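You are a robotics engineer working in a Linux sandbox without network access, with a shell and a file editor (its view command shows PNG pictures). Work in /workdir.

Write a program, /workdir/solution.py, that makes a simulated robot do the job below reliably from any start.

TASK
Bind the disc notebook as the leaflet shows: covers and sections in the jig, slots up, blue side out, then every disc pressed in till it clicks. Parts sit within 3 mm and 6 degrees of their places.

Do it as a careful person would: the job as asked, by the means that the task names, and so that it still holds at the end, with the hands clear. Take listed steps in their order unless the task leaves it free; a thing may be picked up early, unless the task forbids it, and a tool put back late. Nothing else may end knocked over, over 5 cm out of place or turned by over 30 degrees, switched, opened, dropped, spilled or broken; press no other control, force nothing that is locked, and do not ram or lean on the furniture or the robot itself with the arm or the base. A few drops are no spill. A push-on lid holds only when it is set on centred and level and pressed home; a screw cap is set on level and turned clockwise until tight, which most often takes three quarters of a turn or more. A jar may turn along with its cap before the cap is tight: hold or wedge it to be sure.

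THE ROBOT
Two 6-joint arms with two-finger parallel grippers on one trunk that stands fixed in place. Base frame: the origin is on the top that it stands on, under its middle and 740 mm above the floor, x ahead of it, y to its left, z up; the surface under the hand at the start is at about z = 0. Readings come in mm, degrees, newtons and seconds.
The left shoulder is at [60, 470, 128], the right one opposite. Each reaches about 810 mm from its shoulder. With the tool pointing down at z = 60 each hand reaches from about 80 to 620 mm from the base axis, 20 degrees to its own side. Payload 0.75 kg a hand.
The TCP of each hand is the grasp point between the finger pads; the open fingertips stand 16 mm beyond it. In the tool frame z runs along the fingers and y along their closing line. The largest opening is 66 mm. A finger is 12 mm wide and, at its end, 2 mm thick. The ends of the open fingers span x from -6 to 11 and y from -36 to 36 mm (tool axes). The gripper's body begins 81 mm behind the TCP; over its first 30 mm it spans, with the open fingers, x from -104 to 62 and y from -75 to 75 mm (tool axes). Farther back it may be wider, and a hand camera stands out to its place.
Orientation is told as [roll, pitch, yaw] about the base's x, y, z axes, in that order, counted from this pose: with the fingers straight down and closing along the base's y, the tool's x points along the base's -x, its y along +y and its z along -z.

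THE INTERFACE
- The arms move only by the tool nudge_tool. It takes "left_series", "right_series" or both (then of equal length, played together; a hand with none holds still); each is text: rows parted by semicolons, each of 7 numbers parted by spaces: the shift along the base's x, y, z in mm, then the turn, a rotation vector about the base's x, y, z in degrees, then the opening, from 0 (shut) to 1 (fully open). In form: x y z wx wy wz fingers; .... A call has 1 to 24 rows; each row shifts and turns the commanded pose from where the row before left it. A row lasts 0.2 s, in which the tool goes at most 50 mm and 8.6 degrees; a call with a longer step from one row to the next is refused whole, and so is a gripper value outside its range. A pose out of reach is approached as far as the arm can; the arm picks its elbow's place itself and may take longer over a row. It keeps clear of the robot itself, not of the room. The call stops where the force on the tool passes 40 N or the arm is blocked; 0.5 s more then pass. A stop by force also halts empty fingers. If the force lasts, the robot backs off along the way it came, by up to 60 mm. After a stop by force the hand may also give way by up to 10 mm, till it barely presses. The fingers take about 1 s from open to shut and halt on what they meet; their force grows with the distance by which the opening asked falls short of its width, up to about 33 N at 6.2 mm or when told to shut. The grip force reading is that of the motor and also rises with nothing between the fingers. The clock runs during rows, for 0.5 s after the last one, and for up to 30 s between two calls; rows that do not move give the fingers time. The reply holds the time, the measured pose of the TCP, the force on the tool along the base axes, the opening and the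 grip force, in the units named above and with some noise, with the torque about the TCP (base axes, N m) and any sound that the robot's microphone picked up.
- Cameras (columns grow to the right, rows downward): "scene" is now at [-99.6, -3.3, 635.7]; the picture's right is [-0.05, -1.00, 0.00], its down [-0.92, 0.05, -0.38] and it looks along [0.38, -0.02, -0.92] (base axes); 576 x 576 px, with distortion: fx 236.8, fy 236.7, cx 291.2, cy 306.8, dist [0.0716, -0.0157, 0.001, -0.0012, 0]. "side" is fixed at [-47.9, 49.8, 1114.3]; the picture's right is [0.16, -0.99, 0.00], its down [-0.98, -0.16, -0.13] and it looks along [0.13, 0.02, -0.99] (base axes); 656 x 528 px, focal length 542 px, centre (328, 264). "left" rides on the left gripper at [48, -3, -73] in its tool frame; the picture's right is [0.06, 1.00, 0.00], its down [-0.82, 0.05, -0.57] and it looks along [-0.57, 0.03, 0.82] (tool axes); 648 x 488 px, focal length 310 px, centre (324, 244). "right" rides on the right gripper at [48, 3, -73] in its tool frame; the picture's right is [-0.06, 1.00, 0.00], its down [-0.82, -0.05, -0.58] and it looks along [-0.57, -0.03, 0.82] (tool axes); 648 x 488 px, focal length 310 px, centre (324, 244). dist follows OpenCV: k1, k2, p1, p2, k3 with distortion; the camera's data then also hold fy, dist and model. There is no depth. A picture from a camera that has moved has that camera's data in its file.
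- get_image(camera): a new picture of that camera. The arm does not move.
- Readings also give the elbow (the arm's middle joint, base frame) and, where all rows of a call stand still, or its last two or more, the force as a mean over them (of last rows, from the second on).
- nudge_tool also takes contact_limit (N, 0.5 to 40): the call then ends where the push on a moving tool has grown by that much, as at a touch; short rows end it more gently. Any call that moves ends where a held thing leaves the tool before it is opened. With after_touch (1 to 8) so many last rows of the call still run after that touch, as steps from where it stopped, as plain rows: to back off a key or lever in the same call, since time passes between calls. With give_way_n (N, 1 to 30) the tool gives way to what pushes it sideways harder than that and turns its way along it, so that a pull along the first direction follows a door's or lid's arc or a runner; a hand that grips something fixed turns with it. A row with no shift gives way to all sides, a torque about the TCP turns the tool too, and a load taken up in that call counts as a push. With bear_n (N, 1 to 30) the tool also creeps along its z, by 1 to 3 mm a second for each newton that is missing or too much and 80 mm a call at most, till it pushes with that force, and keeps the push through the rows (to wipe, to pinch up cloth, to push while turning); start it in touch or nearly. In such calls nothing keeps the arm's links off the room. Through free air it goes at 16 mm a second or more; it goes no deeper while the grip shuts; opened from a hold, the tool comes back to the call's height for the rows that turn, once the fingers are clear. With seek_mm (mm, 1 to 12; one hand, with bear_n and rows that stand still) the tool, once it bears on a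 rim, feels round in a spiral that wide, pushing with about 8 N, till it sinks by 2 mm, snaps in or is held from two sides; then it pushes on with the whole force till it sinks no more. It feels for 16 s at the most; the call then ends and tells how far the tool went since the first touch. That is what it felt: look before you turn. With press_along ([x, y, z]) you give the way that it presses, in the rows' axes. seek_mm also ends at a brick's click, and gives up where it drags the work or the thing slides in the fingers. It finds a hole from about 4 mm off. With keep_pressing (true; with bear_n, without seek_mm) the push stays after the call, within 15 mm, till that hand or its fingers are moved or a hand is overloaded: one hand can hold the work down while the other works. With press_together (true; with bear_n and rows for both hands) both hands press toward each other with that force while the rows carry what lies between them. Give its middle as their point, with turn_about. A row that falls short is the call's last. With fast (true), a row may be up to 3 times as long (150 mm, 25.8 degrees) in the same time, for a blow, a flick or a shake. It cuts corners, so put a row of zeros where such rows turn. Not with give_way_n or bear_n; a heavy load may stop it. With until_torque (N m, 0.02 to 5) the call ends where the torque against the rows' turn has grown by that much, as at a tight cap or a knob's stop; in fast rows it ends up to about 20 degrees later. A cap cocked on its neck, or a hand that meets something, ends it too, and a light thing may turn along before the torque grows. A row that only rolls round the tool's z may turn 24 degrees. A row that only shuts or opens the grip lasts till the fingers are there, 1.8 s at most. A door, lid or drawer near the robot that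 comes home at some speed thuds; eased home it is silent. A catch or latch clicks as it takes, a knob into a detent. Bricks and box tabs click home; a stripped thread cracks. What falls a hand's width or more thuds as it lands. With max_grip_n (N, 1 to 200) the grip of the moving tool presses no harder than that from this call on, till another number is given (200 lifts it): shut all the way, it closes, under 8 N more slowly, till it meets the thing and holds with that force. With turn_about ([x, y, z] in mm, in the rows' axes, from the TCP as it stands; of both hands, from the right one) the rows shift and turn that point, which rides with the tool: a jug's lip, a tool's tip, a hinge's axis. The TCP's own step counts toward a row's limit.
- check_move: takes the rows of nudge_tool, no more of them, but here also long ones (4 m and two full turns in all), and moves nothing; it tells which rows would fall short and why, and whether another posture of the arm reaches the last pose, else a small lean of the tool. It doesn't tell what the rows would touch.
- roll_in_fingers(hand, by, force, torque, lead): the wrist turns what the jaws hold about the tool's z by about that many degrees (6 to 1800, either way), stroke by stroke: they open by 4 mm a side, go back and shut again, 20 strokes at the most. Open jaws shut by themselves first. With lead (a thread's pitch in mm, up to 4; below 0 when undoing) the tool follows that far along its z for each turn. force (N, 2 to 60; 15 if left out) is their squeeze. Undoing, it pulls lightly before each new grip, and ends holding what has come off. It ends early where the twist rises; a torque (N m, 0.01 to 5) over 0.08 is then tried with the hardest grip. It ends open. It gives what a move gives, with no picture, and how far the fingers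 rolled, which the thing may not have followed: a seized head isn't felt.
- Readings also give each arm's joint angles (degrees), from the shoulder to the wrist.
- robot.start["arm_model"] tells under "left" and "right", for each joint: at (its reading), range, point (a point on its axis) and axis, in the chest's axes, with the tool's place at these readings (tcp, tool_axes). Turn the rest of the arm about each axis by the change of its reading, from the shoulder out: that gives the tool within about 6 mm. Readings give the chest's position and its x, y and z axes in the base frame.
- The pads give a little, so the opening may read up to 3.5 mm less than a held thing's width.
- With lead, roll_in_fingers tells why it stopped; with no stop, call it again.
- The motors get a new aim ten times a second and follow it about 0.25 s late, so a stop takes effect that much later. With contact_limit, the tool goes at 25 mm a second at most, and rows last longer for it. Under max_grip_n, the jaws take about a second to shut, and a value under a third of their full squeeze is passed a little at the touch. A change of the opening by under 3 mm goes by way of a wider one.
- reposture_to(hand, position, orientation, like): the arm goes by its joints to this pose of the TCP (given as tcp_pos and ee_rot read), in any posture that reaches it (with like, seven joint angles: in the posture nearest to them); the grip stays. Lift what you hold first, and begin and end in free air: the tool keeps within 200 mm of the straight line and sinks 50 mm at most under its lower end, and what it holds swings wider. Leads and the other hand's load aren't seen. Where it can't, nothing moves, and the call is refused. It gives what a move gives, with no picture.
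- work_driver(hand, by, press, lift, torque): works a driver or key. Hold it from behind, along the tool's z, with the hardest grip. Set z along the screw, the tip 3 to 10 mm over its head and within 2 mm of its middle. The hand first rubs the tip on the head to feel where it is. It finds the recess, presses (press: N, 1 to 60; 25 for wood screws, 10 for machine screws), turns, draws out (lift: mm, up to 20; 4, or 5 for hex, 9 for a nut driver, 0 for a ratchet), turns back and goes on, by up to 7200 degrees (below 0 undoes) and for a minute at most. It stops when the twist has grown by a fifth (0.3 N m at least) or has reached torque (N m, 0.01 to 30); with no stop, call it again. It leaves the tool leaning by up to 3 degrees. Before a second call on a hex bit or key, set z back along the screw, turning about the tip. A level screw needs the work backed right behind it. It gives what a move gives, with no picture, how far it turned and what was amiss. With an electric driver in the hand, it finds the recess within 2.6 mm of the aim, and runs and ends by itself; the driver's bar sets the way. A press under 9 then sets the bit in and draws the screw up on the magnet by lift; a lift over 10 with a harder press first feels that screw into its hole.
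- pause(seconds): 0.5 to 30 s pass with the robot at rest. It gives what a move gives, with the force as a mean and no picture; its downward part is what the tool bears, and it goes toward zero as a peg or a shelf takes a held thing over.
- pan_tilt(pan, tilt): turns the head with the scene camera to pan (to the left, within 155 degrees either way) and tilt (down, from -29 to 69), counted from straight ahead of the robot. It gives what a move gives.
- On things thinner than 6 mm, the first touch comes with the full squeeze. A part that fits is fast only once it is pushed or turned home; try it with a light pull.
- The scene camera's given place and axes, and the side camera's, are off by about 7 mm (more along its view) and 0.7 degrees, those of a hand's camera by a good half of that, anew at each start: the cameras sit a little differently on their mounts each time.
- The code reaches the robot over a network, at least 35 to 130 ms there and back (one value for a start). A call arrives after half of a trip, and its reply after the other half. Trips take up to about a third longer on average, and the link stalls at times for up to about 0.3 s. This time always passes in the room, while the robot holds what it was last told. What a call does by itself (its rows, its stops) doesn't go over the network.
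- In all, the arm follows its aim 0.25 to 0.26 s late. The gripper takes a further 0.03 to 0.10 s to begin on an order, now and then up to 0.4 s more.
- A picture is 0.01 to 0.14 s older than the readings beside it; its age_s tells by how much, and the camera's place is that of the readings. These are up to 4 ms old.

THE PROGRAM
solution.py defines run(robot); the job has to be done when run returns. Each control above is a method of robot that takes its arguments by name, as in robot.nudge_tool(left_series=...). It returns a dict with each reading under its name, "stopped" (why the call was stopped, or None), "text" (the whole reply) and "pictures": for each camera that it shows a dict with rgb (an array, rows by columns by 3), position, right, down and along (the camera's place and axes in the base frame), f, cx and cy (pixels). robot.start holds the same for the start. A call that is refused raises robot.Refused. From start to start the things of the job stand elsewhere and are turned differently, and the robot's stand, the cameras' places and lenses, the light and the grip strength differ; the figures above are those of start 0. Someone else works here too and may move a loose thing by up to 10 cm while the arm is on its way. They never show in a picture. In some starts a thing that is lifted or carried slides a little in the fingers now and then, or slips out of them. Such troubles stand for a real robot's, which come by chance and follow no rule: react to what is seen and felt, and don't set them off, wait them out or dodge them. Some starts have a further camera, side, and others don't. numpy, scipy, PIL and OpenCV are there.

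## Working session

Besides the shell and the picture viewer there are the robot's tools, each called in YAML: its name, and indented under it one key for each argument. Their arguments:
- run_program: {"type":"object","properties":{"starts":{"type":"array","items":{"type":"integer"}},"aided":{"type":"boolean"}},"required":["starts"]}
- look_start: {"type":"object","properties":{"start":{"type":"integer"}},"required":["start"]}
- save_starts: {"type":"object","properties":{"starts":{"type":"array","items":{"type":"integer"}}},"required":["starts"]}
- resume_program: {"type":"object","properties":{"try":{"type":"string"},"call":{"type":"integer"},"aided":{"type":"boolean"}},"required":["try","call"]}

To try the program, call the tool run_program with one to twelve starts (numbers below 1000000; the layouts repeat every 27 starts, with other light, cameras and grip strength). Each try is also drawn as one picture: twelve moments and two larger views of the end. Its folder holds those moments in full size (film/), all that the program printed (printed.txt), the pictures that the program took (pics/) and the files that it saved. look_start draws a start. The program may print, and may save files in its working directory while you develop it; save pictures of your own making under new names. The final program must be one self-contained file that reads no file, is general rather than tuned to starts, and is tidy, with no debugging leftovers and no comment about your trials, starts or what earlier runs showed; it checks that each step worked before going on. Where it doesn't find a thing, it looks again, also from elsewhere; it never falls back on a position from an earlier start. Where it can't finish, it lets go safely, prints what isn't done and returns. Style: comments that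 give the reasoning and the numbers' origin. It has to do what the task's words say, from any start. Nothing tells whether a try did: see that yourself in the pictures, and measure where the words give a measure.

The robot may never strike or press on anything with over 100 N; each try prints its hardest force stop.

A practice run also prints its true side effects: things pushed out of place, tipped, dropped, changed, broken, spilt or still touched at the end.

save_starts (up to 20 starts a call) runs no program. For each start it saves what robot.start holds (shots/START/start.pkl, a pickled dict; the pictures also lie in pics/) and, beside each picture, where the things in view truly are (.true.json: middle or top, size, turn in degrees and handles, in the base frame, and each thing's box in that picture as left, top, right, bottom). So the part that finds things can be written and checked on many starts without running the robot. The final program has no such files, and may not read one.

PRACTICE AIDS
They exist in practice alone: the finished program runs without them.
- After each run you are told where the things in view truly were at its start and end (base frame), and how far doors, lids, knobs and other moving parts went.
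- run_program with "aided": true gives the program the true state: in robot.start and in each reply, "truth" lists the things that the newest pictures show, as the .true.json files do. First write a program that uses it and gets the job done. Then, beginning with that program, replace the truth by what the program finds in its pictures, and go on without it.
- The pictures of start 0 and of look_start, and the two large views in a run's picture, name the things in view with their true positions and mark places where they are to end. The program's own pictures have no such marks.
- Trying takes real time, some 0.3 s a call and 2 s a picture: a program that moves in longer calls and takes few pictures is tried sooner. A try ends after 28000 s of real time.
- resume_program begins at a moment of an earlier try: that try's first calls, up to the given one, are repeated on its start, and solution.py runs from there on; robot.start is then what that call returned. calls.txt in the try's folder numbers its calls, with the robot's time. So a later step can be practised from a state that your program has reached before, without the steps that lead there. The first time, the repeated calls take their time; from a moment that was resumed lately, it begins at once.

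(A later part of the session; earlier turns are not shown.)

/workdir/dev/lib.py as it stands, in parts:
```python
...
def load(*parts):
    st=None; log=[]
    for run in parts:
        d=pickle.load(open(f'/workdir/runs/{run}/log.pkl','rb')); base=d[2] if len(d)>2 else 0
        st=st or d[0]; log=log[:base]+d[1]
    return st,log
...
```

```bash
cd /workdir; cut -c1-170 runs/013_start0/printed.txt | grep -v "truth.*\(cover\|section\)" | head -130; python3 - <<'E'
exec(open('/workdir/dev/lib.py').read())
st,log=load('013_start0')
for n in list(range(296,302))+list(range(316,332)):
    name,k,r=log[n-1]
    if name=='nudge_tool': print(n,r['right_tcp_pos'],r['right_ee_rot'],r['right_joint angles'],r['right_contact_force'])
E
```

```text
[9] mount 0.95
[11] sight 0.9
[13] sight 0.92
[15] sight 0.86
[17] sight 0.85
[19] sight 0.84
[21] sight 0.91
[21] jig [210.50 -47.85] 90.55 [0.19 0.39 0.55 0.29 0.29 0.18] [-0.09  0.33  0.27 -1.82 -0.27 -1.03] [-0.20 -0.34 -0.10 -0.28  0.19  0.06]
[27] mount 0.94
[29] sight 0.94
[31] sight 0.93
[33] sight 0.94
[35] sight 0.93
[37] sight 0.81
[39] sight 0.92
[41] sight 0.88
[43] sight 0.87
[45] sight 0.87
[45] jig [209.22 -47.90] 90.33 [ 0.18  0.42  0.54  0.26  0.29  0.21  0.47  0.68  0.49  0.23 10.16  0.25  0.31  0.40  0.32] [ 0.44 -0.14  0.63  0.40 -3.11  2.34] [ 0.13  1
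[46] CHECKPOINT calibrated
[50] rack [ 96.66 205.10 112.61] 94.04 0.71
[50] black [ 0.16  2.84  0.46 -1.55  0.23  0.16] 0.76 1.0
[50] front 1.0 1.0
[52] post [ 0.99 -0.52 -0.56 -0.04  0.09  0.04] 0.83
[56] rack [ 96.76 205.23 112.54] 94.06 0.71
[56] black [-0.90  2.61  0.95 -1.36 -0.38  0.07] 0.73 1.0
[59] last look [-0.02 -0.00  0.25  0.04 -1.21 -0.15] 0.81 0.83
[62] taken [ 0.64  0.89  0.91 -0.13 -0.15  0.29] 1.7
[66] in hand [-1.41  0.16 -1.91 -0.03 -0.23  0.63] 0.76
[72] in hand [0.55 0.31 0.02 0.13 0.11 0.11] 0.82
[82] lowered [ 0.68 -0.44  0.94 -0.10  0.07  0.04] [-0.1, -2.8, 1.6] 14.96
[85] seated -0.35 -4.73 110.65 0.91
[85] CHECKPOINT black
[89] rack [ 96.60 205.41 112.25] 94.15 0.76
[89] yellow [-0.14  0.11  0.78  0.18 -0.10 -0.03] 0.9 1.0
[92] last look [-0.09 -0.00  0.26 -0.04 -0.03 -0.07] 0.84 1.0
[95] taken [-1.42  0.53 -0.24  0.14  0.03 -0.21] 5.4
[98] in hand [-1.44  0.32 -0.91 -0.36 -0.06  0.31] 0.99
[103] in hand [-0.57  0.63 -0.07 -0.09  0.13  0.21] 1.0
[108] lowered [-0.41 -0.22  0.30 -0.23 -0.01  0.00] [-0.6, -0.8, 2.1] 30.33
[119] pinch [-0.02  0.01 -0.53  0.06  0.07 -0.01] 7.5 [-0.72  0.21 -1.82  0.16  0.08 -0.11]
[123] seated -0.15 0.06 111.37 0.87
[123] CHECKPOINT yellow
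[127] rack [ 96.49 206.05 111.24] 94.11 0.7
[127] white [ 0.00  0.21  0.66  0.09 -0.08 -0.05] 0.93 1.0
[131] last look [-0.09 -0.01  0.63 -0.12  0.07 -0.00] 0.85 0.8
[134] taken [-1.20  0.03  0.31 -0.04 -0.07  0.07] 5.4
[137] in hand [-1.77  0.46 -1.99 -0.27 -0.25  0.09] 0.99
[143] in hand [ 0.07  0.54  0.02 -0.17  0.09  0.07] 0.98
[147] lowered [-0.52  0.23  2.59 -0.41 -0.50  0.04] [-1.3, -0.8, 1.4] 31.65
[156] pinch [-0.02  0.01 -1.32  0.05  0.16 -0.05] 13.3 [-1.13 -0.08 -2.13  0.04  0.35 -0.01]
[160] seated -0.25 0.39 111.96 0.84
[160] CHECKPOINT white
[164] rack [ 96.76 204.85 115.22] 94.08 0.87
[164] pink [ 0.01  0.06  1.25 -0.09  0.13 -0.04] 0.9 1.0
[168] last look [-0.53 -0.04  0.68 -0.12  0.18  0.01] 0.98 1.0
[171] taken [ 0.76  0.60 -0.31 -0.08  0.09  0.50] 5.4
[175] in hand [-0.99  0.30 -0.87  0.53 -0.24  0.08] 0.99
[181] in hand [-0.43  0.70  0.19  0.61  0.19  0.04] 0.99
[185] lowered [-0.54 -0.07  0.16 -0.04 -0.10 -0.38] [-0.5, -3.4, 2.0] 30.48
[198] pinch [ 0.40 -0.03  1.01 -0.05 -0.04 -0.08] 19.4 [-0.83 -0.41 -0.92 -0.16  0.15 -0.26]
[202] seated -0.05 0.84 113.09 0.72
[202] CHECKPOINT pink
[206] rack [ 99.19 205.68 113.38] 94.17 0.83
[206] blue [-0.03 -0.01 -0.13  1.90  0.00 -0.02] 0.8 0.78
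[210] last look [-0.43 -0.03  0.27  0.05 -1.29 -0.02] 0.77 0.83
[213] taken [-1.84  0.05  0.50  0.01  0.16 -0.83] 1.7
[216] in hand [-0.73  0.72 -1.46 -0.00 -0.19  0.37] 0.99
[222] in hand [-0.24  0.47  0.38  0.06  0.04  0.20] 0.95
[226] lowered [-0.32  0.34  2.30 -0.04 -0.31 -0.11] [-0.4, -2.0, 2.8] 32.22
[235] pinch [ 0.21 -0.03  0.31  0.04  0.06 -0.01] 21.8 [-0.81  0.08 -0.89  0.04  0.06 -0.22]
[239] seated -0.02 0.61 111.39 0.91
[239] CHECKPOINT blue
[241] pack 0.0 0.97
[241] CHECKPOINT centred
[246] stand [  83.20 -287.20] -111.0 0.94
[248] stand [  83.40 -284.80] -111.0 0.98
[248] disc 0 [ 1.03 -3.31 -0.97 -0.87  0.33  0.98] 0.72
[252] last look [-0.39 -0.23 -0.35  0.41 -0.15 -1.18] 0.79
[255] taken [-0.38 -1.02 -0.13 -0.30  0.08  0.25] 3.7
[260] held [ 2.92  0.00 12.49] pack [ -0.36   1.00 112.00   0.00   0.00   0.02] 1.09
[260]    truth binding disc [205.0, 25.0, 141.0] -90.0 4 [121.0, 160.0]
[263] over [ 0.17 -0.30 15.71]
[264] TEXT heard: snap
[264] press [-0.59  0.56  0.95] [2.7, 6.2, 10.5]
[268] CHECKPOINT disc 1
[270] stand [  84.20 -288.20] -110.8 0.93
[272] stand [  83.20 -286.80] -111.5 0.96
[272] disc 1 [ 1.70 -2.37  0.09  0.04 -0.02  1.34] 0.69
[276] last look [-1.16 -0.16 -0.44  0.35 -0.13 -0.48] 0.75
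[279] taken [-0.24 -0.02 -0.01 -0.37  0.04 -0.01] 3.7
[284] held [ 2.39  0.00 14.80] pack [ -0.16   1.00 112.00   0.00   0.00  -0.03] 1.01
[284]    truth binding disc [205.0, 26.0, 120.0] -90.0 3 [101.0, 139.0]
[284]    truth binding disc [205.0, 0.0, 140.0] -90.0 4 [121.0, 159.0]
[286] over [ 0.63 -0.28 14.66]
[287] TEXT heard: snap
[287] press [-0.79  0.37  0.30] [1.1, 1.2, 13.4]
[291] CHECKPOINT disc 2
[293] stand [  84.00 -288.20] -110.6 0.93
[295] stand [  83.40 -287.60] -111.4 0.94
[295] disc 2 [ 1.28 -1.65  0.81 -0.56  0.22  1.29] 0.73
[299] last look [-0.13 -0.37 -0.21  0.86 -0.31  0.45] 0.74
[302] taken [ 0.01 -1.31 -1.37 -0.33 -0.19  0.24] 3.7
[306] held [ 3.08  0.00 13.52] pack [ -0.26   1.35 112.00   0.00   0.00  -0.08] 0.92
[306]    truth binding disc [205.0, 25.0, 120.0] -90.0 3 [101.0, 139.0]
[306]    truth binding disc [205.0, 0.0, 120.0] -90.0 4 [101.0, 139.0]
[306]    truth binding disc [204.0, -25.0, 139.0] -90.0 4 [120.0, 158.0]
[310] over [ 0.58 -0.42 14.71]
[311] TEXT heard: snap
[311] press [-1.14  0.03  0.73] [0.0, -1.0, 15.3]
[315] CHECKPOINT disc 3
[317] stand [  82.80 -289.60] -110.4 0.97
[319] stand [  83.60 -288.60] -111.8 0.93
[319] disc 3 [ 2.70 -2.42  0.63 -0.57  0.23  1.83] 0.71
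[327] last look [-0.33 -0.13 -0.24  0.34 -0.12 -0.52] 0.77
[328] missed 24.5
[332] stand [  84.20 -290.00] -111.0 0.95
[334] stand [  83.40 -289.00] -111.1 0.91
[334] disc 3 [ 2.01 -0.94  1.82  0.68 -0.26  1.00] 0.65
[342] last look [-0.16  0.04 -0.05 -0.55  0.20 -0.32] 0.61
[343] missed 24.1
[347] stand [  79.40 -288.00] -111.3 0.83
[349] stand [  83.40 -288.60] -111.2 0.91
[349] disc 3 [ 2.15 -1.42 -1.26  2.68 -1.04  1.70] 0.89
[357] last look [ 0.74 -0.65 -0.34 -0.85  0.30 -1.12] 0.72
[358] missed 24.1
Traceback (most recent call last):
  File "solution.py", line 1415, in run
    try: main(r)
         ~~~~^^^
296 [56.4, -305.3, 108.6] [-1.5, -1.1, -17.8] [91.8, -32.3, 0.0, 142.8, -0.5, 71.3, 109.7] [1.3, 3.3, 2.8]
297 [55.6, -305.8, 73.8] [-2.8, -1.7, -18.1] [92.2, -27.4, 0.0, 147.1, -0.6, 63.5, 110.6] [-0.2, 0.4, 3.4]
298 [55.1, -305.4, 77.7] [-2.6, -1.5, -17.7] [92.3, -28.0, 0.0, 146.7, -0.5, 64.3, 110.3] [1.2, 1.0, 1.6]
300 [55.0, -305.2, 63.6] [-2.7, -1.5, -17.7] [92.3, -26.0, 0.0, 148.4, -0.5, 60.6, 110.3] [-0.6, -0.2, 2.3]
301 [54.8, -304.7, 49.4] [-2.6, -1.5, -17.7] [92.4, -23.7, 0.0, 150.0, -0.5, 56.6, 110.3] [0.2, 1.4, 3.0]
316 [47.2, -373.2, 140.9] [-2.0, -1.8, -18.9] [98.9, -50.1, 0.0, 145.0, -0.6, 87.7, 117.9] [0.8, 2.9, 2.3]
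318 [67.3, -327.2, 131.4] [-3.3, -1.5, -19.1] [87.7, -37.6, 0.0, 141.4, -0.4, 79.8, 106.9] [-2.0, -4.5, -2.7]
320 [42.5, -343.9, 106.6] [-1.3, -1.1, -17.9] [98.5, -41.6, 0.0, 148.2, -0.3, 75.0, 116.4] [0.8, 3.7, 2.7]
321 [41.5, -343.5, 98.8] [-2.4, -1.6, -17.9] [98.8, -39.7, 0.0, 148.9, -0.3, 73.6, 116.8] [1.0, 0.6, 2.7]
322 [41.5, -343.6, 98.7] [-2.4, -1.6, -17.9] [98.8, -39.7, 0.0, 148.9, -0.3, 73.6, 116.8] [1.1, 1.2, 2.3]
323 [40.3, -341.4, 93.4] [-1.4, -0.5, -18.4] [98.2, -39.8, 0.0, 150.0, 0.3, 71.3, 116.5] [-0.9, 0.4, 1.3]
324 [40.7, -340.7, 91.0] [-0.9, 0.0, -18.2] [97.8, -40.0, 0.0, 150.5, 0.4, 70.3, 115.8] [-2.1, 0.7, 2.2]
325 [41.3, -339.5, 89.7] [-0.8, -0.2, -18.5] [97.8, -39.6, 0.0, 150.7, 0.3, 69.7, 116.2] [0.7, -0.1, 2.1]
326 [41.0, -338.7, 89.5] [-0.6, 0.1, -18.3] [97.8, -39.6, 0.0, 150.7, 0.4, 69.4, 115.9] [-0.6, 0.7, 2.9]
328 [41.0, -338.8, 89.4] [-0.7, 0.0, -18.3] [97.8, -39.6, 0.0, 150.7, 0.4, 69.4, 115.9] [-1.3, 0.9, 2.1]
329 [41.0, -338.9, 89.3] [-0.7, 0.0, -18.3] [97.8, -39.6, 0.0, 150.7, 0.4, 69.4, 115.9] [0.5, -0.2, 2.5]
330 [37.3, -315.1, 148.9] [0.6, 0.4, -18.4] [98.2, -38.8, 0.0, 138.4, 0.1, 79.7, 116.6] [0.0, -2.1, -2.6]
331 [50.1, -369.6, 139.3] [-2.1, -1.9, -20.5] [97.0, -49.2, 0.0, 145.0, -0.7, 86.9, 117.5] [1.5, 3.1, 1.2]
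```

View /workdir/runs/013_start0/film.png

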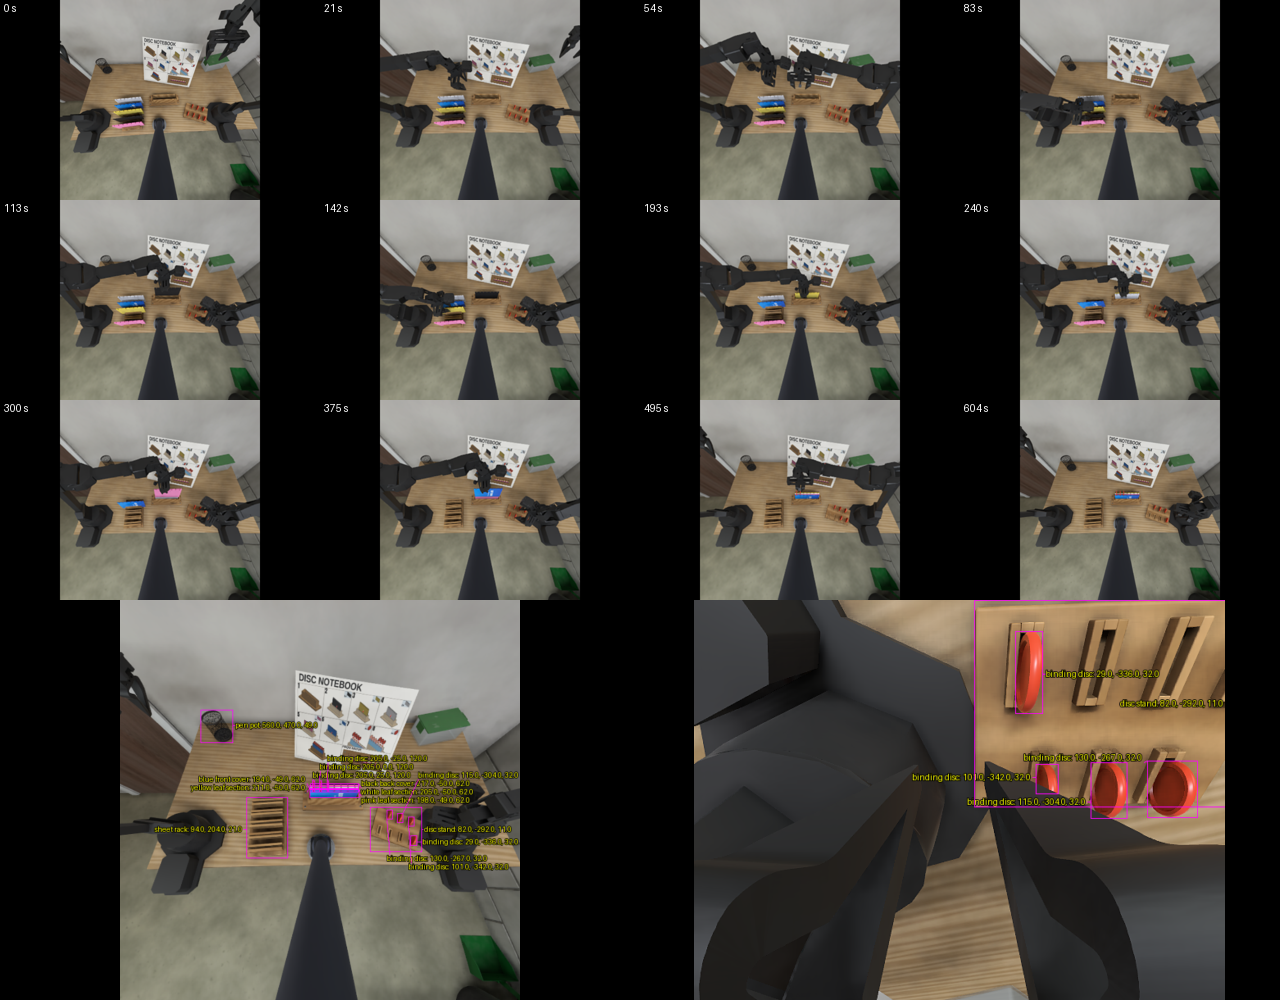

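```bash
cd /workdir && wc -l src/*.py dev/*.py && cat src/a_core.py
```

```text
   487 src/a_core.py
    98 src/b_things.py
   253 src/c_scene.py
    78 src/d_calib.py
   123 src/e_job.py
   221 src/f_sheets.py
   119 src/g_discs.py
    32 dev/ba0.py
    36 dev/base.py
    23 dev/cal1.py
    25 dev/cal2.py
    24 dev/cal3.py
    41 dev/fing.py
    37 dev/fing2.py
     3 dev/fr.py
    27 dev/kin.py
    40 dev/lib.py
     8 dev/m1.py
    13 dev/mont.py
    18 dev/t_col.py
    13 dev/t_fr.py
    18 dev/t_held.py
    65 dev/t_jig.py
    21 dev/t_lock.py
     5 dev/t_rack.py
    18 dev/t_reach.py
    21 dev/t_scale.py
    23 dev/t_scene.py
     5 dev/t_x.py
    89 dev/trk.py
    42 dev/wrap.py
    17 dev/zoom.py
  2043 total
import copy
import itertools
from collections import namedtuple

import cv2
import numpy as np
from scipy.optimize import least_squares
from scipy.spatial import ConvexHull


class Unfinished(Exception):
    """A step could not be done; the message says which."""


class Slipped(Exception):
    """What the hand held has left it."""


# ------------------------------------------------------------------ geometry
# Millimetres and degrees throughout. A pose is a 4 x 4 matrix.

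def turn(vector):
    return cv2.Rodrigues(np.radians(np.asarray(vector, float)))[0]


def turn_of(R):
    """Rotation vector of R (not meant for half turns)."""
    axis = np.array([R[2, 1] - R[1, 2], R[0, 2] - R[2, 0], R[1, 0] - R[0, 1]]) / 2
    sine = np.linalg.norm(axis)
    return axis * (np.degrees(np.arctan2(sine, (np.trace(R) - 1) / 2)) / max(sine, 1e-12))


def pose(position=(0, 0, 0), R=None):
    T = np.eye(4)
    T[:3, 3] = position
    if R is not None:
        T[:3, :3] = R
    return T


def upright(x, y, z, yaw):
    return pose((x, y, z), turn((0, 0, yaw)))


def twist(x):
    return pose(x[:3], turn(x[3:]))


def inverse(T):
    return pose(-T[:3, :3].T @ T[:3, 3], T[:3, :3].T)


def carry(T, points):
    return np.asarray(points, float) @ T[:3, :3].T + T[:3, 3]


def gap(A, B):
    """Shift and turn, in the outer frame, that take pose A to pose B."""
    return np.r_[B[:3, 3] - A[:3, 3], turn_of(B[:3, :3] @ A[:3, :3].T)]


def shifted(T, x):
    """Pose T shifted, and turned about its own origin, in the outer frame."""
    return pose(T[:3, 3] + x[:3], turn(x[3:]) @ T[:3, :3] if len(x) > 3 else T[:3, :3])


def raised(T, dz):
    return shifted(T, (0, 0, dz))


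def yaw_of(T):
    return np.degrees(np.arctan2(T[1, 0], T[0, 0]))


def unit(v):
    v = np.asarray(v, float)
    return v / np.maximum(np.linalg.norm(v, axis=-1, keepdims=True), 1e-12)


def lattice(xs, ys, zs):
    return np.array(list(itertools.product(xs, ys, zs)), float)


def tool_pose(position, ahead, lean=0.0):
    """Fingers down with the camera looking toward `ahead`; `lean` swings the fingers that way too."""
    x = -unit([ahead[0], ahead[1], 0])
    z = np.array([0, 0, -1.0])
    y = np.cross(z, x)
    return pose(position, turn(-lean * y) @ np.column_stack([x, y, z]))


def tips_at(position, ahead, lean=0.0):
    """The same, but with the middle of the fingertips at `position`."""
    return tool_pose(position, ahead, lean) @ pose((-PAD_X, 0, -TIP))


# ---------------------------------------------------------------------- arms

JOINTS = [0, 1, 3, 4, 5, 6]         # the third of the seven listed joints is a dummy
FULL_OPENING = 66.0
TIP = 16.0                          # the fingertips stand this far beyond the TCP
PAD_X = 2.7                         # the middle of the fingertip, along the tool's x


class Link:
    """The robot's interface, with the newest readings."""

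    def __init__(self, robot):
        self.robot = robot
        self.now = robot.start
        self.clicks = 0

    def call(self, name, **arguments):
        reply = getattr(self.robot, name)(**arguments)
        self.clicks += any(word in str(reply.get('heard')) for word in ('snap', 'click'))
        if 'left_tcp_pos' in reply:
            self.now = reply
        return reply

    def picture(self, camera):
        return self.call('get_image', camera=camera)['pictures'][camera]


class Arm:
    """One arm, commanded in true poses.

    Two errors lie between a command and the fingers. Friction leaves each joint short of its
    aim by a dead band, which the readings show and `move` adds in advance. The joints' zeros are
    off, which only pictures show; `adjust` fills in `zeros` and `mount`.
    """

    def __init__(self, link, side):
        self.link, self.side = link, side
        start = link.now
        model = start['arm_model'][side]
        chest = pose(start['chest position'], np.array(start['chest axes']).T)
        self.at = np.array(model['at'])[JOINTS]
        self.limits = np.array(model['range'])[JOINTS]
        self.points = carry(chest, np.array(model['point'])[JOINTS])
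        self.axes = unit(np.array(model['axis'])[JOINTS] @ chest[:3, :3].T)
        left, _, right = np.linalg.svd(np.array(model['tool_axes']).T)
        self.tool_at = chest @ pose(model['tcp'], left @ right)
        self.zeros = np.zeros(6)
        self.mount = self.fitted_mount = inverse(self.read_pose()) @ camera_pose(start['pictures'][side])
        self.opening = FULL_OPENING
        self.held_width = 0.0
        # The motors' aim is plan + bias + slack: `bias` makes up for the sag, and `slack` swings
        # between -band and +band with the joint's direction. The bands are half the difference
        # in lag between slow moves there and back.
        self.plan = self.joints()
        self.aim = self.joints()
        self.bias, self.slack = np.zeros(6), np.zeros(6)
        self.band = np.array([0.25, 0.68, 0.42, 0.18, 0.16, 0.16])

    def reading(self, name):
        return self.link.now[f'{self.side}_{name}']

    def read_pose(self):
        roll, pitch, yaw = self.reading('ee_rot')
        R = turn((0, 0, yaw)) @ turn((0, pitch, 0)) @ turn((roll, 0, 0)) @ np.diag([-1.0, 1, -1])
        return pose(self.reading('tcp_pos'), R)

    def chain(self, q):
        """Tool pose and Jacobian (per degree) at joint angles q."""
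        T, points, axes = np.eye(4), [], []
        for axis, point, angle in zip(self.axes, self.points, q - self.at):
            points.append(carry(T, point))
            axes.append(T[:3, :3] @ axis)
            R = turn(axis * angle)
            T = T @ pose(point - R @ point, R)
        T = T @ self.tool_at
        return T, np.vstack([np.radians(np.cross(axes, T[:3, 3] - np.array(points))).T, np.array(axes).T])

    def solve(self, T, q):
        """Joint angles for tool pose T, on the same branch as q."""
        q = np.array(q, float)
        for _ in range(40):
            now, jacobian = self.chain(q)
            step = np.linalg.solve(jacobian.T @ jacobian + 1e-4 * np.eye(6), jacobian.T @ gap(now, T))
            largest = np.abs(step).max()
            q += step * min(1.0, 15 / max(largest, 1e-9))
            if largest < 1e-3:
                break
        return q

    def joints(self):
        # The pose is read more finely than the joint angles, so these are worked out from it.
        return self.solve(self.read_pose(), np.array(self.reading('joint angles'))[JOINTS])

    def pose(self):
        return self.chain(self.joints() + self.zeros)[0]

    def reaches(self, T):
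        """Whether a pose is within the joints' limits, with the elbow well short of straight (about 9)."""
        q = self.solve(T, self.joints() + self.zeros)
        inside = (q - self.zeros > self.limits[:, 0] + 3) & (q - self.zeros < self.limits[:, 1] - 3)
        return inside.all() and q[2] > 30 and np.abs(gap(self.chain(q)[0], T)).max() < 0.5

    def send(self, aims, **options):
        """Play a list of joint aims as rows. Returns False if the call was stopped."""
        rows, last = [], self.chain(self.aim)[0]
        for aim in aims:
            T = self.chain(aim)[0]
            step = gap(last, T)
            parts = int(max(np.linalg.norm(step[:3]) / 49, np.linalg.norm(step[3:]) / 8.4)) + 1
            rows += [' '.join(f'{v:.3f}' for v in (*step / parts, self.opening / FULL_OPENING))] * parts
            last = T
        self.aim = aims[-1]
        for first in range(0, len(rows), 24):
            reply = self.link.call('nudge_tool', **{f'{self.side}_series': '; '.join(rows[first:first + 24])},
                                   **options)
            if reply['stopped']:
                # A stop leaves the aim somewhere near the reading.
                self.plan, self.slack = self.joints(), np.zeros(6)
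                self.aim = self.plan + self.bias
                break
        if self.reading('opening') < 0.4 * self.held_width:
            self.held_width = 0.0
            raise Slipped
        return not reply['stopped']

    def aim_for(self, q):
        """The next aim on a planned path; a joint that turns back crosses its dead band first."""
        self.slack = np.clip(self.slack + 8 * (q - self.plan), -self.band, self.band)
        self.plan = q
        return q + self.bias + self.slack

    def planned(self):
        return self.chain(self.plan + self.zeros)[0]

    def line(self, goal, step):
        """Aims for a straight line to a true tool pose, eased at both ends."""
        here = self.planned()
        whole = gap(here, goal)
        count = int(1.3 * max(np.linalg.norm(whole[:3]) / step, np.linalg.norm(whole[3:]) / 7)) + 2
        parts = np.arange(1, count + 1) / count
        return [self.aim_for(self.solve(shifted(here, whole * part), self.plan + self.zeros) - self.zeros)
                for part in 0.4 * parts + 0.3 * (1 - np.cos(np.pi * parts))]

    def move(self, *goals, step=30.0, free=True, **options):
        """Go through true tool poses, `step` mm a row at most. Returns False if the call was stopped.

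        `free` says that nothing is touched at the end, so that what is missing there is sag.
        """
        aims = [aim for goal in goals for aim in self.line(goal, step)]
        done = self.send(aims + aims[-1:], **options)
        if done and free:
            self.bias += (self.plan - self.joints()) * np.where(np.abs(self.slack) == self.band, 1, 0.5)
        return done

    def settle(self, goal, within=0.7):
        """Go to a pose exactly, in free air, ready to go on downward.

        A joint's lag repeats only if it always comes in from the same side, so each try backs
        every joint off by a quarter degree and brings it in again, slowly. Height may be three
        times as far off as `within`.
        """
        q = self.solve(goal, self.plan + self.zeros) - self.zeros
        down = np.linalg.solve(self.chain(q)[1], [0, 0, -1, 0, 0, 0])
        way = np.where(down < 0, -1, 1)
        back = q - 0.25 * way - 2 * down
        for gain in (1.0, 0.6, 0.5, 0.5, 0.5, 0.5):
            aims = self.line(self.chain(back + self.zeros)[0], 20)
            self.plan, self.slack = q, way * self.band
            first, last = back + self.bias - self.slack, q + self.bias + self.slack
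            if not self.send(aims + list(np.linspace(first, last, 6)) + [last]):
                return False
            miss = gap(self.pose(), goal)
            if np.linalg.norm(miss[:3] * (1, 1, 1 / 3)) < within and np.linalg.norm(miss[3:]) < 0.3 + 0.3 * within:
                break
            self.bias += gain * (q - self.joints())
        return True

    def lower(self, goal, step=6.0):
        """Go down to a pose where something may be in the way. Returns False if the hand is held up.

        The arm gives about 1 mm per newton, so stages of 18 mm keep the force low; in free air it
        ends up to 6 mm off.
        """
        start = self.planned()
        whole = gap(start, goal)
        stages = int(np.linalg.norm(whole[:3]) / 18) + 1
        for part in np.arange(1, stages + 1) / stages:
            if not self.move(shifted(start, whole * part), step=step, free=False):
                return False
            if self.pose()[2, 3] - self.planned()[2, 3] > 8:
                return False
        return True

    def grip(self, opening):
        self.opening, self.held_width = opening, 0.0
        self.send([self.aim] * 3)
        return self.reading('opening')

    def take(self, thickness):
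        """Shut the fingers and say whether they hold something this thick (the pads give up to 3.5 mm)."""
        width = self.grip(0)
        if max(0.6, thickness - 3.5) <= width <= thickness + 1:
            self.held_width = width
        return self.held_width > 0

    def finger_corners(self):
        """The corners of the two tapering fingers as they stand now, in the tool frame."""
        half = self.reading('opening') / 2
        return [np.array([(x, s * (half + y), z) for xs, ys, z in FINGER_SECTIONS for x in xs for y in ys])
                for s in (1, -1)]

    def solids(self):
        """What this hand hides from another camera."""
        return placed(self.pose(), [solid(corners) for corners in self.finger_corners()] + [GRIPPER_BODY])

    def look(self):
        """A picture from the hand's camera, placed by the calibrated arm, with the fingers masked."""
        view = View(self.link.picture(self.side), self.pose() @ self.mount)
        mask = np.zeros(view.hidden.shape, np.uint8)
        for corners in self.finger_corners():
            pixels = view.project(carry(self.pose(), corners))
            cv2.fillConvexPoly(mask, cv2.convexHull(np.round(pixels).astype(np.int32)), 1)
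        view.hidden = cv2.dilate(mask, np.ones((9, 9))) > 0
        return view


# ------------------------------------------------------------------ pictures

def camera_pose(picture):
    left, _, right = np.linalg.svd(np.column_stack([picture[k] for k in ('right', 'down', 'along')]))
    return pose(picture['position'], left @ right)


class View:
    """A picture with its camera. `hidden` marks pixels that must not be used."""

    def __init__(self, picture, T=None):
        self.T = camera_pose(picture) if T is None else T
        self.focal = np.array([picture['f'], picture.get('fy', picture['f'])])
        self.centre = np.array([picture['cx'], picture['cy']]) - 0.5
        self.rgb = np.asarray(picture['rgb'])
        if picture.get('dist') is not None and np.any(picture['dist']):
            K = np.array([[self.focal[0], 0, self.centre[0]], [0, self.focal[1], self.centre[1]], [0, 0, 1]])
            self.rgb = cv2.undistort(self.rgb, K, np.array(picture['dist'], float))
        # The root evens out contrast between lit and shaded parts.
        self.soft = cv2.GaussianBlur(np.sqrt(self.rgb.astype(np.float32)), (0, 0), 0.6)
        self.hidden = np.zeros(self.rgb.shape[:2], bool)

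    def redness(self):
        """This view with only the edges of red things."""
        view, (red, green, blue) = copy.copy(self), cv2.split(self.soft ** 2)
        view.soft = np.dstack([8 * np.clip((red - green) / (red + green + 20), 0.15, 0.45)] * 3)
        return view

    def project(self, points):
        local = (points - self.T[:3, 3]) @ self.T[:3, :3]
        return local[..., :2] / np.maximum(local[..., 2:], 1.0) * self.focal + self.centre

    def on_level(self, pixels, z):
        """Where the rays through these pixels meet the level z."""
        pixels = np.asarray(pixels, float)
        rays = np.concatenate([(pixels - self.centre) / self.focal, np.ones_like(pixels[..., :1])], -1)
        rays = rays @ self.T[:3, :3].T
        return self.T[:3, 3] + rays * ((z - self.T[2, 3]) / np.minimum(rays[..., 2:], -1e-3))

    def shows(self, pixels, margin=3):
        height, width = self.hidden.shape
        inside = (pixels > margin).all(-1) & (pixels < [width - 1 - margin, height - 1 - margin]).all(-1)
        return inside & ~at_pixels(self.hidden, pixels)


def at_pixels(image, pixels):
    columns = np.clip(pixels[..., 0] + 0.5, 0, image.shape[1] - 1).astype(np.intp)
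    rows = np.clip(pixels[..., 1] + 0.5, 0, image.shape[0] - 1).astype(np.intp)
    return image[rows, columns]


def between_pixels(image, pixels):
    pixels = pixels.astype(np.float32)
    return cv2.remap(image, pixels[..., 0], pixels[..., 1], cv2.INTER_LINEAR, borderMode=cv2.BORDER_REPLICATE)


def solid(corners):
    """A convex body as the planes that bound it."""
    return np.unique(np.round(ConvexHull(np.array(corners, float)).equations, 5), axis=0)


def box(xs, ys, zs):
    return solid(list(itertools.product(xs, ys, zs)))


def ring(radius, sides):
    """Corners of a closed polygon in the xy plane that stands for a circle."""
    angles = np.linspace(0, 2 * np.pi, sides + 1)
    return radius * (1 + 3.3 / sides ** 2) * np.column_stack([np.cos(angles), np.sin(angles), 0 * angles])


def path(corners):
    return list(zip(corners, corners[1:]))


def placed(T, solids):
    return [planes @ inverse(T) for planes in solids]


def blocked(points, eye, solids):
    """Which points are hidden from the eye. The solids shrink a little so as not to hide their own edges."""
    result = np.zeros(len(points), bool)
    for planes in solids:
        height = points @ planes[:, :3].T + planes[:, 3] + 0.2
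        slope = (eye - points) @ planes[:, :3].T
        crossing = -height / np.where(np.abs(slope) < 1e-9, 1e-9, slope)
        enters = np.where(slope <= -1e-9, crossing, 0).max(1)
        leaves = np.where(slope > -1e-9, crossing, 1).min(1)
        result |= np.maximum(enters, 0) < np.minimum(leaves, 1)
    return result


class Shape:
    """A thing's edges, as points with directions, and the solids that make it up."""

    def __init__(self, edges, solids=(), spacing=4.0):
        points, directions, labels = [], [], []
        for label, (a, b) in enumerate(np.array(edges, float)):
            count = max(2, min(int(np.linalg.norm(b - a) / spacing), 32))
            points += [a + (b - a) * (k + 1) / (count + 1) for k in range(count)]
            directions += [unit(b - a)] * count
            labels += [label] * count
        self.points, self.directions, self.labels = np.array(points), np.array(directions), np.array(labels)
        self.solids = list(solids)

    def outline(self, view, T, others=()):
        """The edge points that this view shows: their numbers, pixels and normals in the picture."""
        points = carry(T, self.points)
        pixels = view.project(points)
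        seen = np.flatnonzero(view.shows(pixels))
        seen = seen[~blocked(points[seen], view.T[:3, 3], placed(T, self.solids) + list(others))]
        along = view.project(points[seen] + self.directions[seen] @ T[:3, :3].T) - pixels[seen]
        return seen, pixels[seen], unit(along[:, ::-1] * [1, -1])


def find_edges(view, pixels, normals, reach):
    """Offset along each normal to the strongest edge nearby, and that edge's contrast."""
    offsets = np.arange(-reach - 1, reach + 1.01, 0.5)
    line = pixels[:, None] + normals[:, None] * offsets[:, None]
    sideways = (normals[:, ::-1] * [1, -1])[:, None]
    profile = sum(between_pixels(view.soft, line + k * sideways) for k in (-1.5, 0, 1.5)) / 3
    slope, offsets = np.linalg.norm(profile[:, 2:] - profile[:, :-2], axis=2), offsets[1:-1]
    peak = (slope[:, 1:-1] >= slope[:, 2:]) & (slope[:, 1:-1] > slope[:, :-2])
    best = np.argmax(peak * slope[:, 1:-1] * np.exp(-(offsets[1:-1] / reach) ** 2), 1)
    each = np.arange(len(pixels))
    before, top, after = (slope[each, best + k] for k in range(3))
    vertex = 0.25 * (before - after) / np.minimum(before - 2 * top + after, -1e-6)
    return offsets[best + 1] + np.clip(vertex, -0.5, 0.5), top * peak[each, best]


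Fit = namedtuple('Fit', 'T share covariance')


def track(views, shape, T, spread, reaches=(6, 4, 3, 2, 2), others=(), prior=None):
    """Fit a shape's pose to the edges in the views.

    `spread` is how far the pose may lie from `prior` (by default the first guess T), along and
    about the shape's own axes. The fit holds the pose, the share of edge points that met an edge,
    and the pose's covariance on those axes for edges that are good to a pixel.
    """
    prior = T if prior is None else prior
    stiffness = 1 / np.asarray(spread, float) ** 2
    for reach in reaches:
        matches = []
        for view in views:
            seen, pixels, normals = shape.outline(view, T, others)
            if len(seen):
                offsets, contrast = find_edges(view, pixels, normals, reach)
                matches.append((view, shape.points[seen], pixels + normals * offsets[:, None], normals, contrast))
        if not matches:
            return Fit(T, 0.0, np.diag(1 / stiffness))
        contrast = np.concatenate([m[4] for m in matches])

        def misses(at):
            return np.concatenate([((v.project(carry(at, p)) - q) * n).sum(1) for v, p, q, n, _ in matches])

        for _ in range(4):
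            miss = misses(T)
            jacobian = np.array([misses(T @ twist(1e-3 * e)) - miss for e in np.eye(6)]).T / 1e-3
            # Faint edges (wood grain) count little, and far ones hardly at all.
            weight = np.clip(contrast / 0.6, 0, 1) ** 2 / (1 + (3 * miss / reach) ** 2) ** 2
            drift = gap(np.eye(4), inverse(prior) @ T)
            covariance = np.linalg.inv(jacobian.T @ (jacobian * weight[:, None]) + np.diag(stiffness))
            T = T @ twist(-covariance @ (jacobian.T @ (weight * miss) + stiffness * drift))
    return Fit(T, float(np.mean((np.abs(misses(T)) < 0.8) & (contrast > 0.25))), covariance)
```

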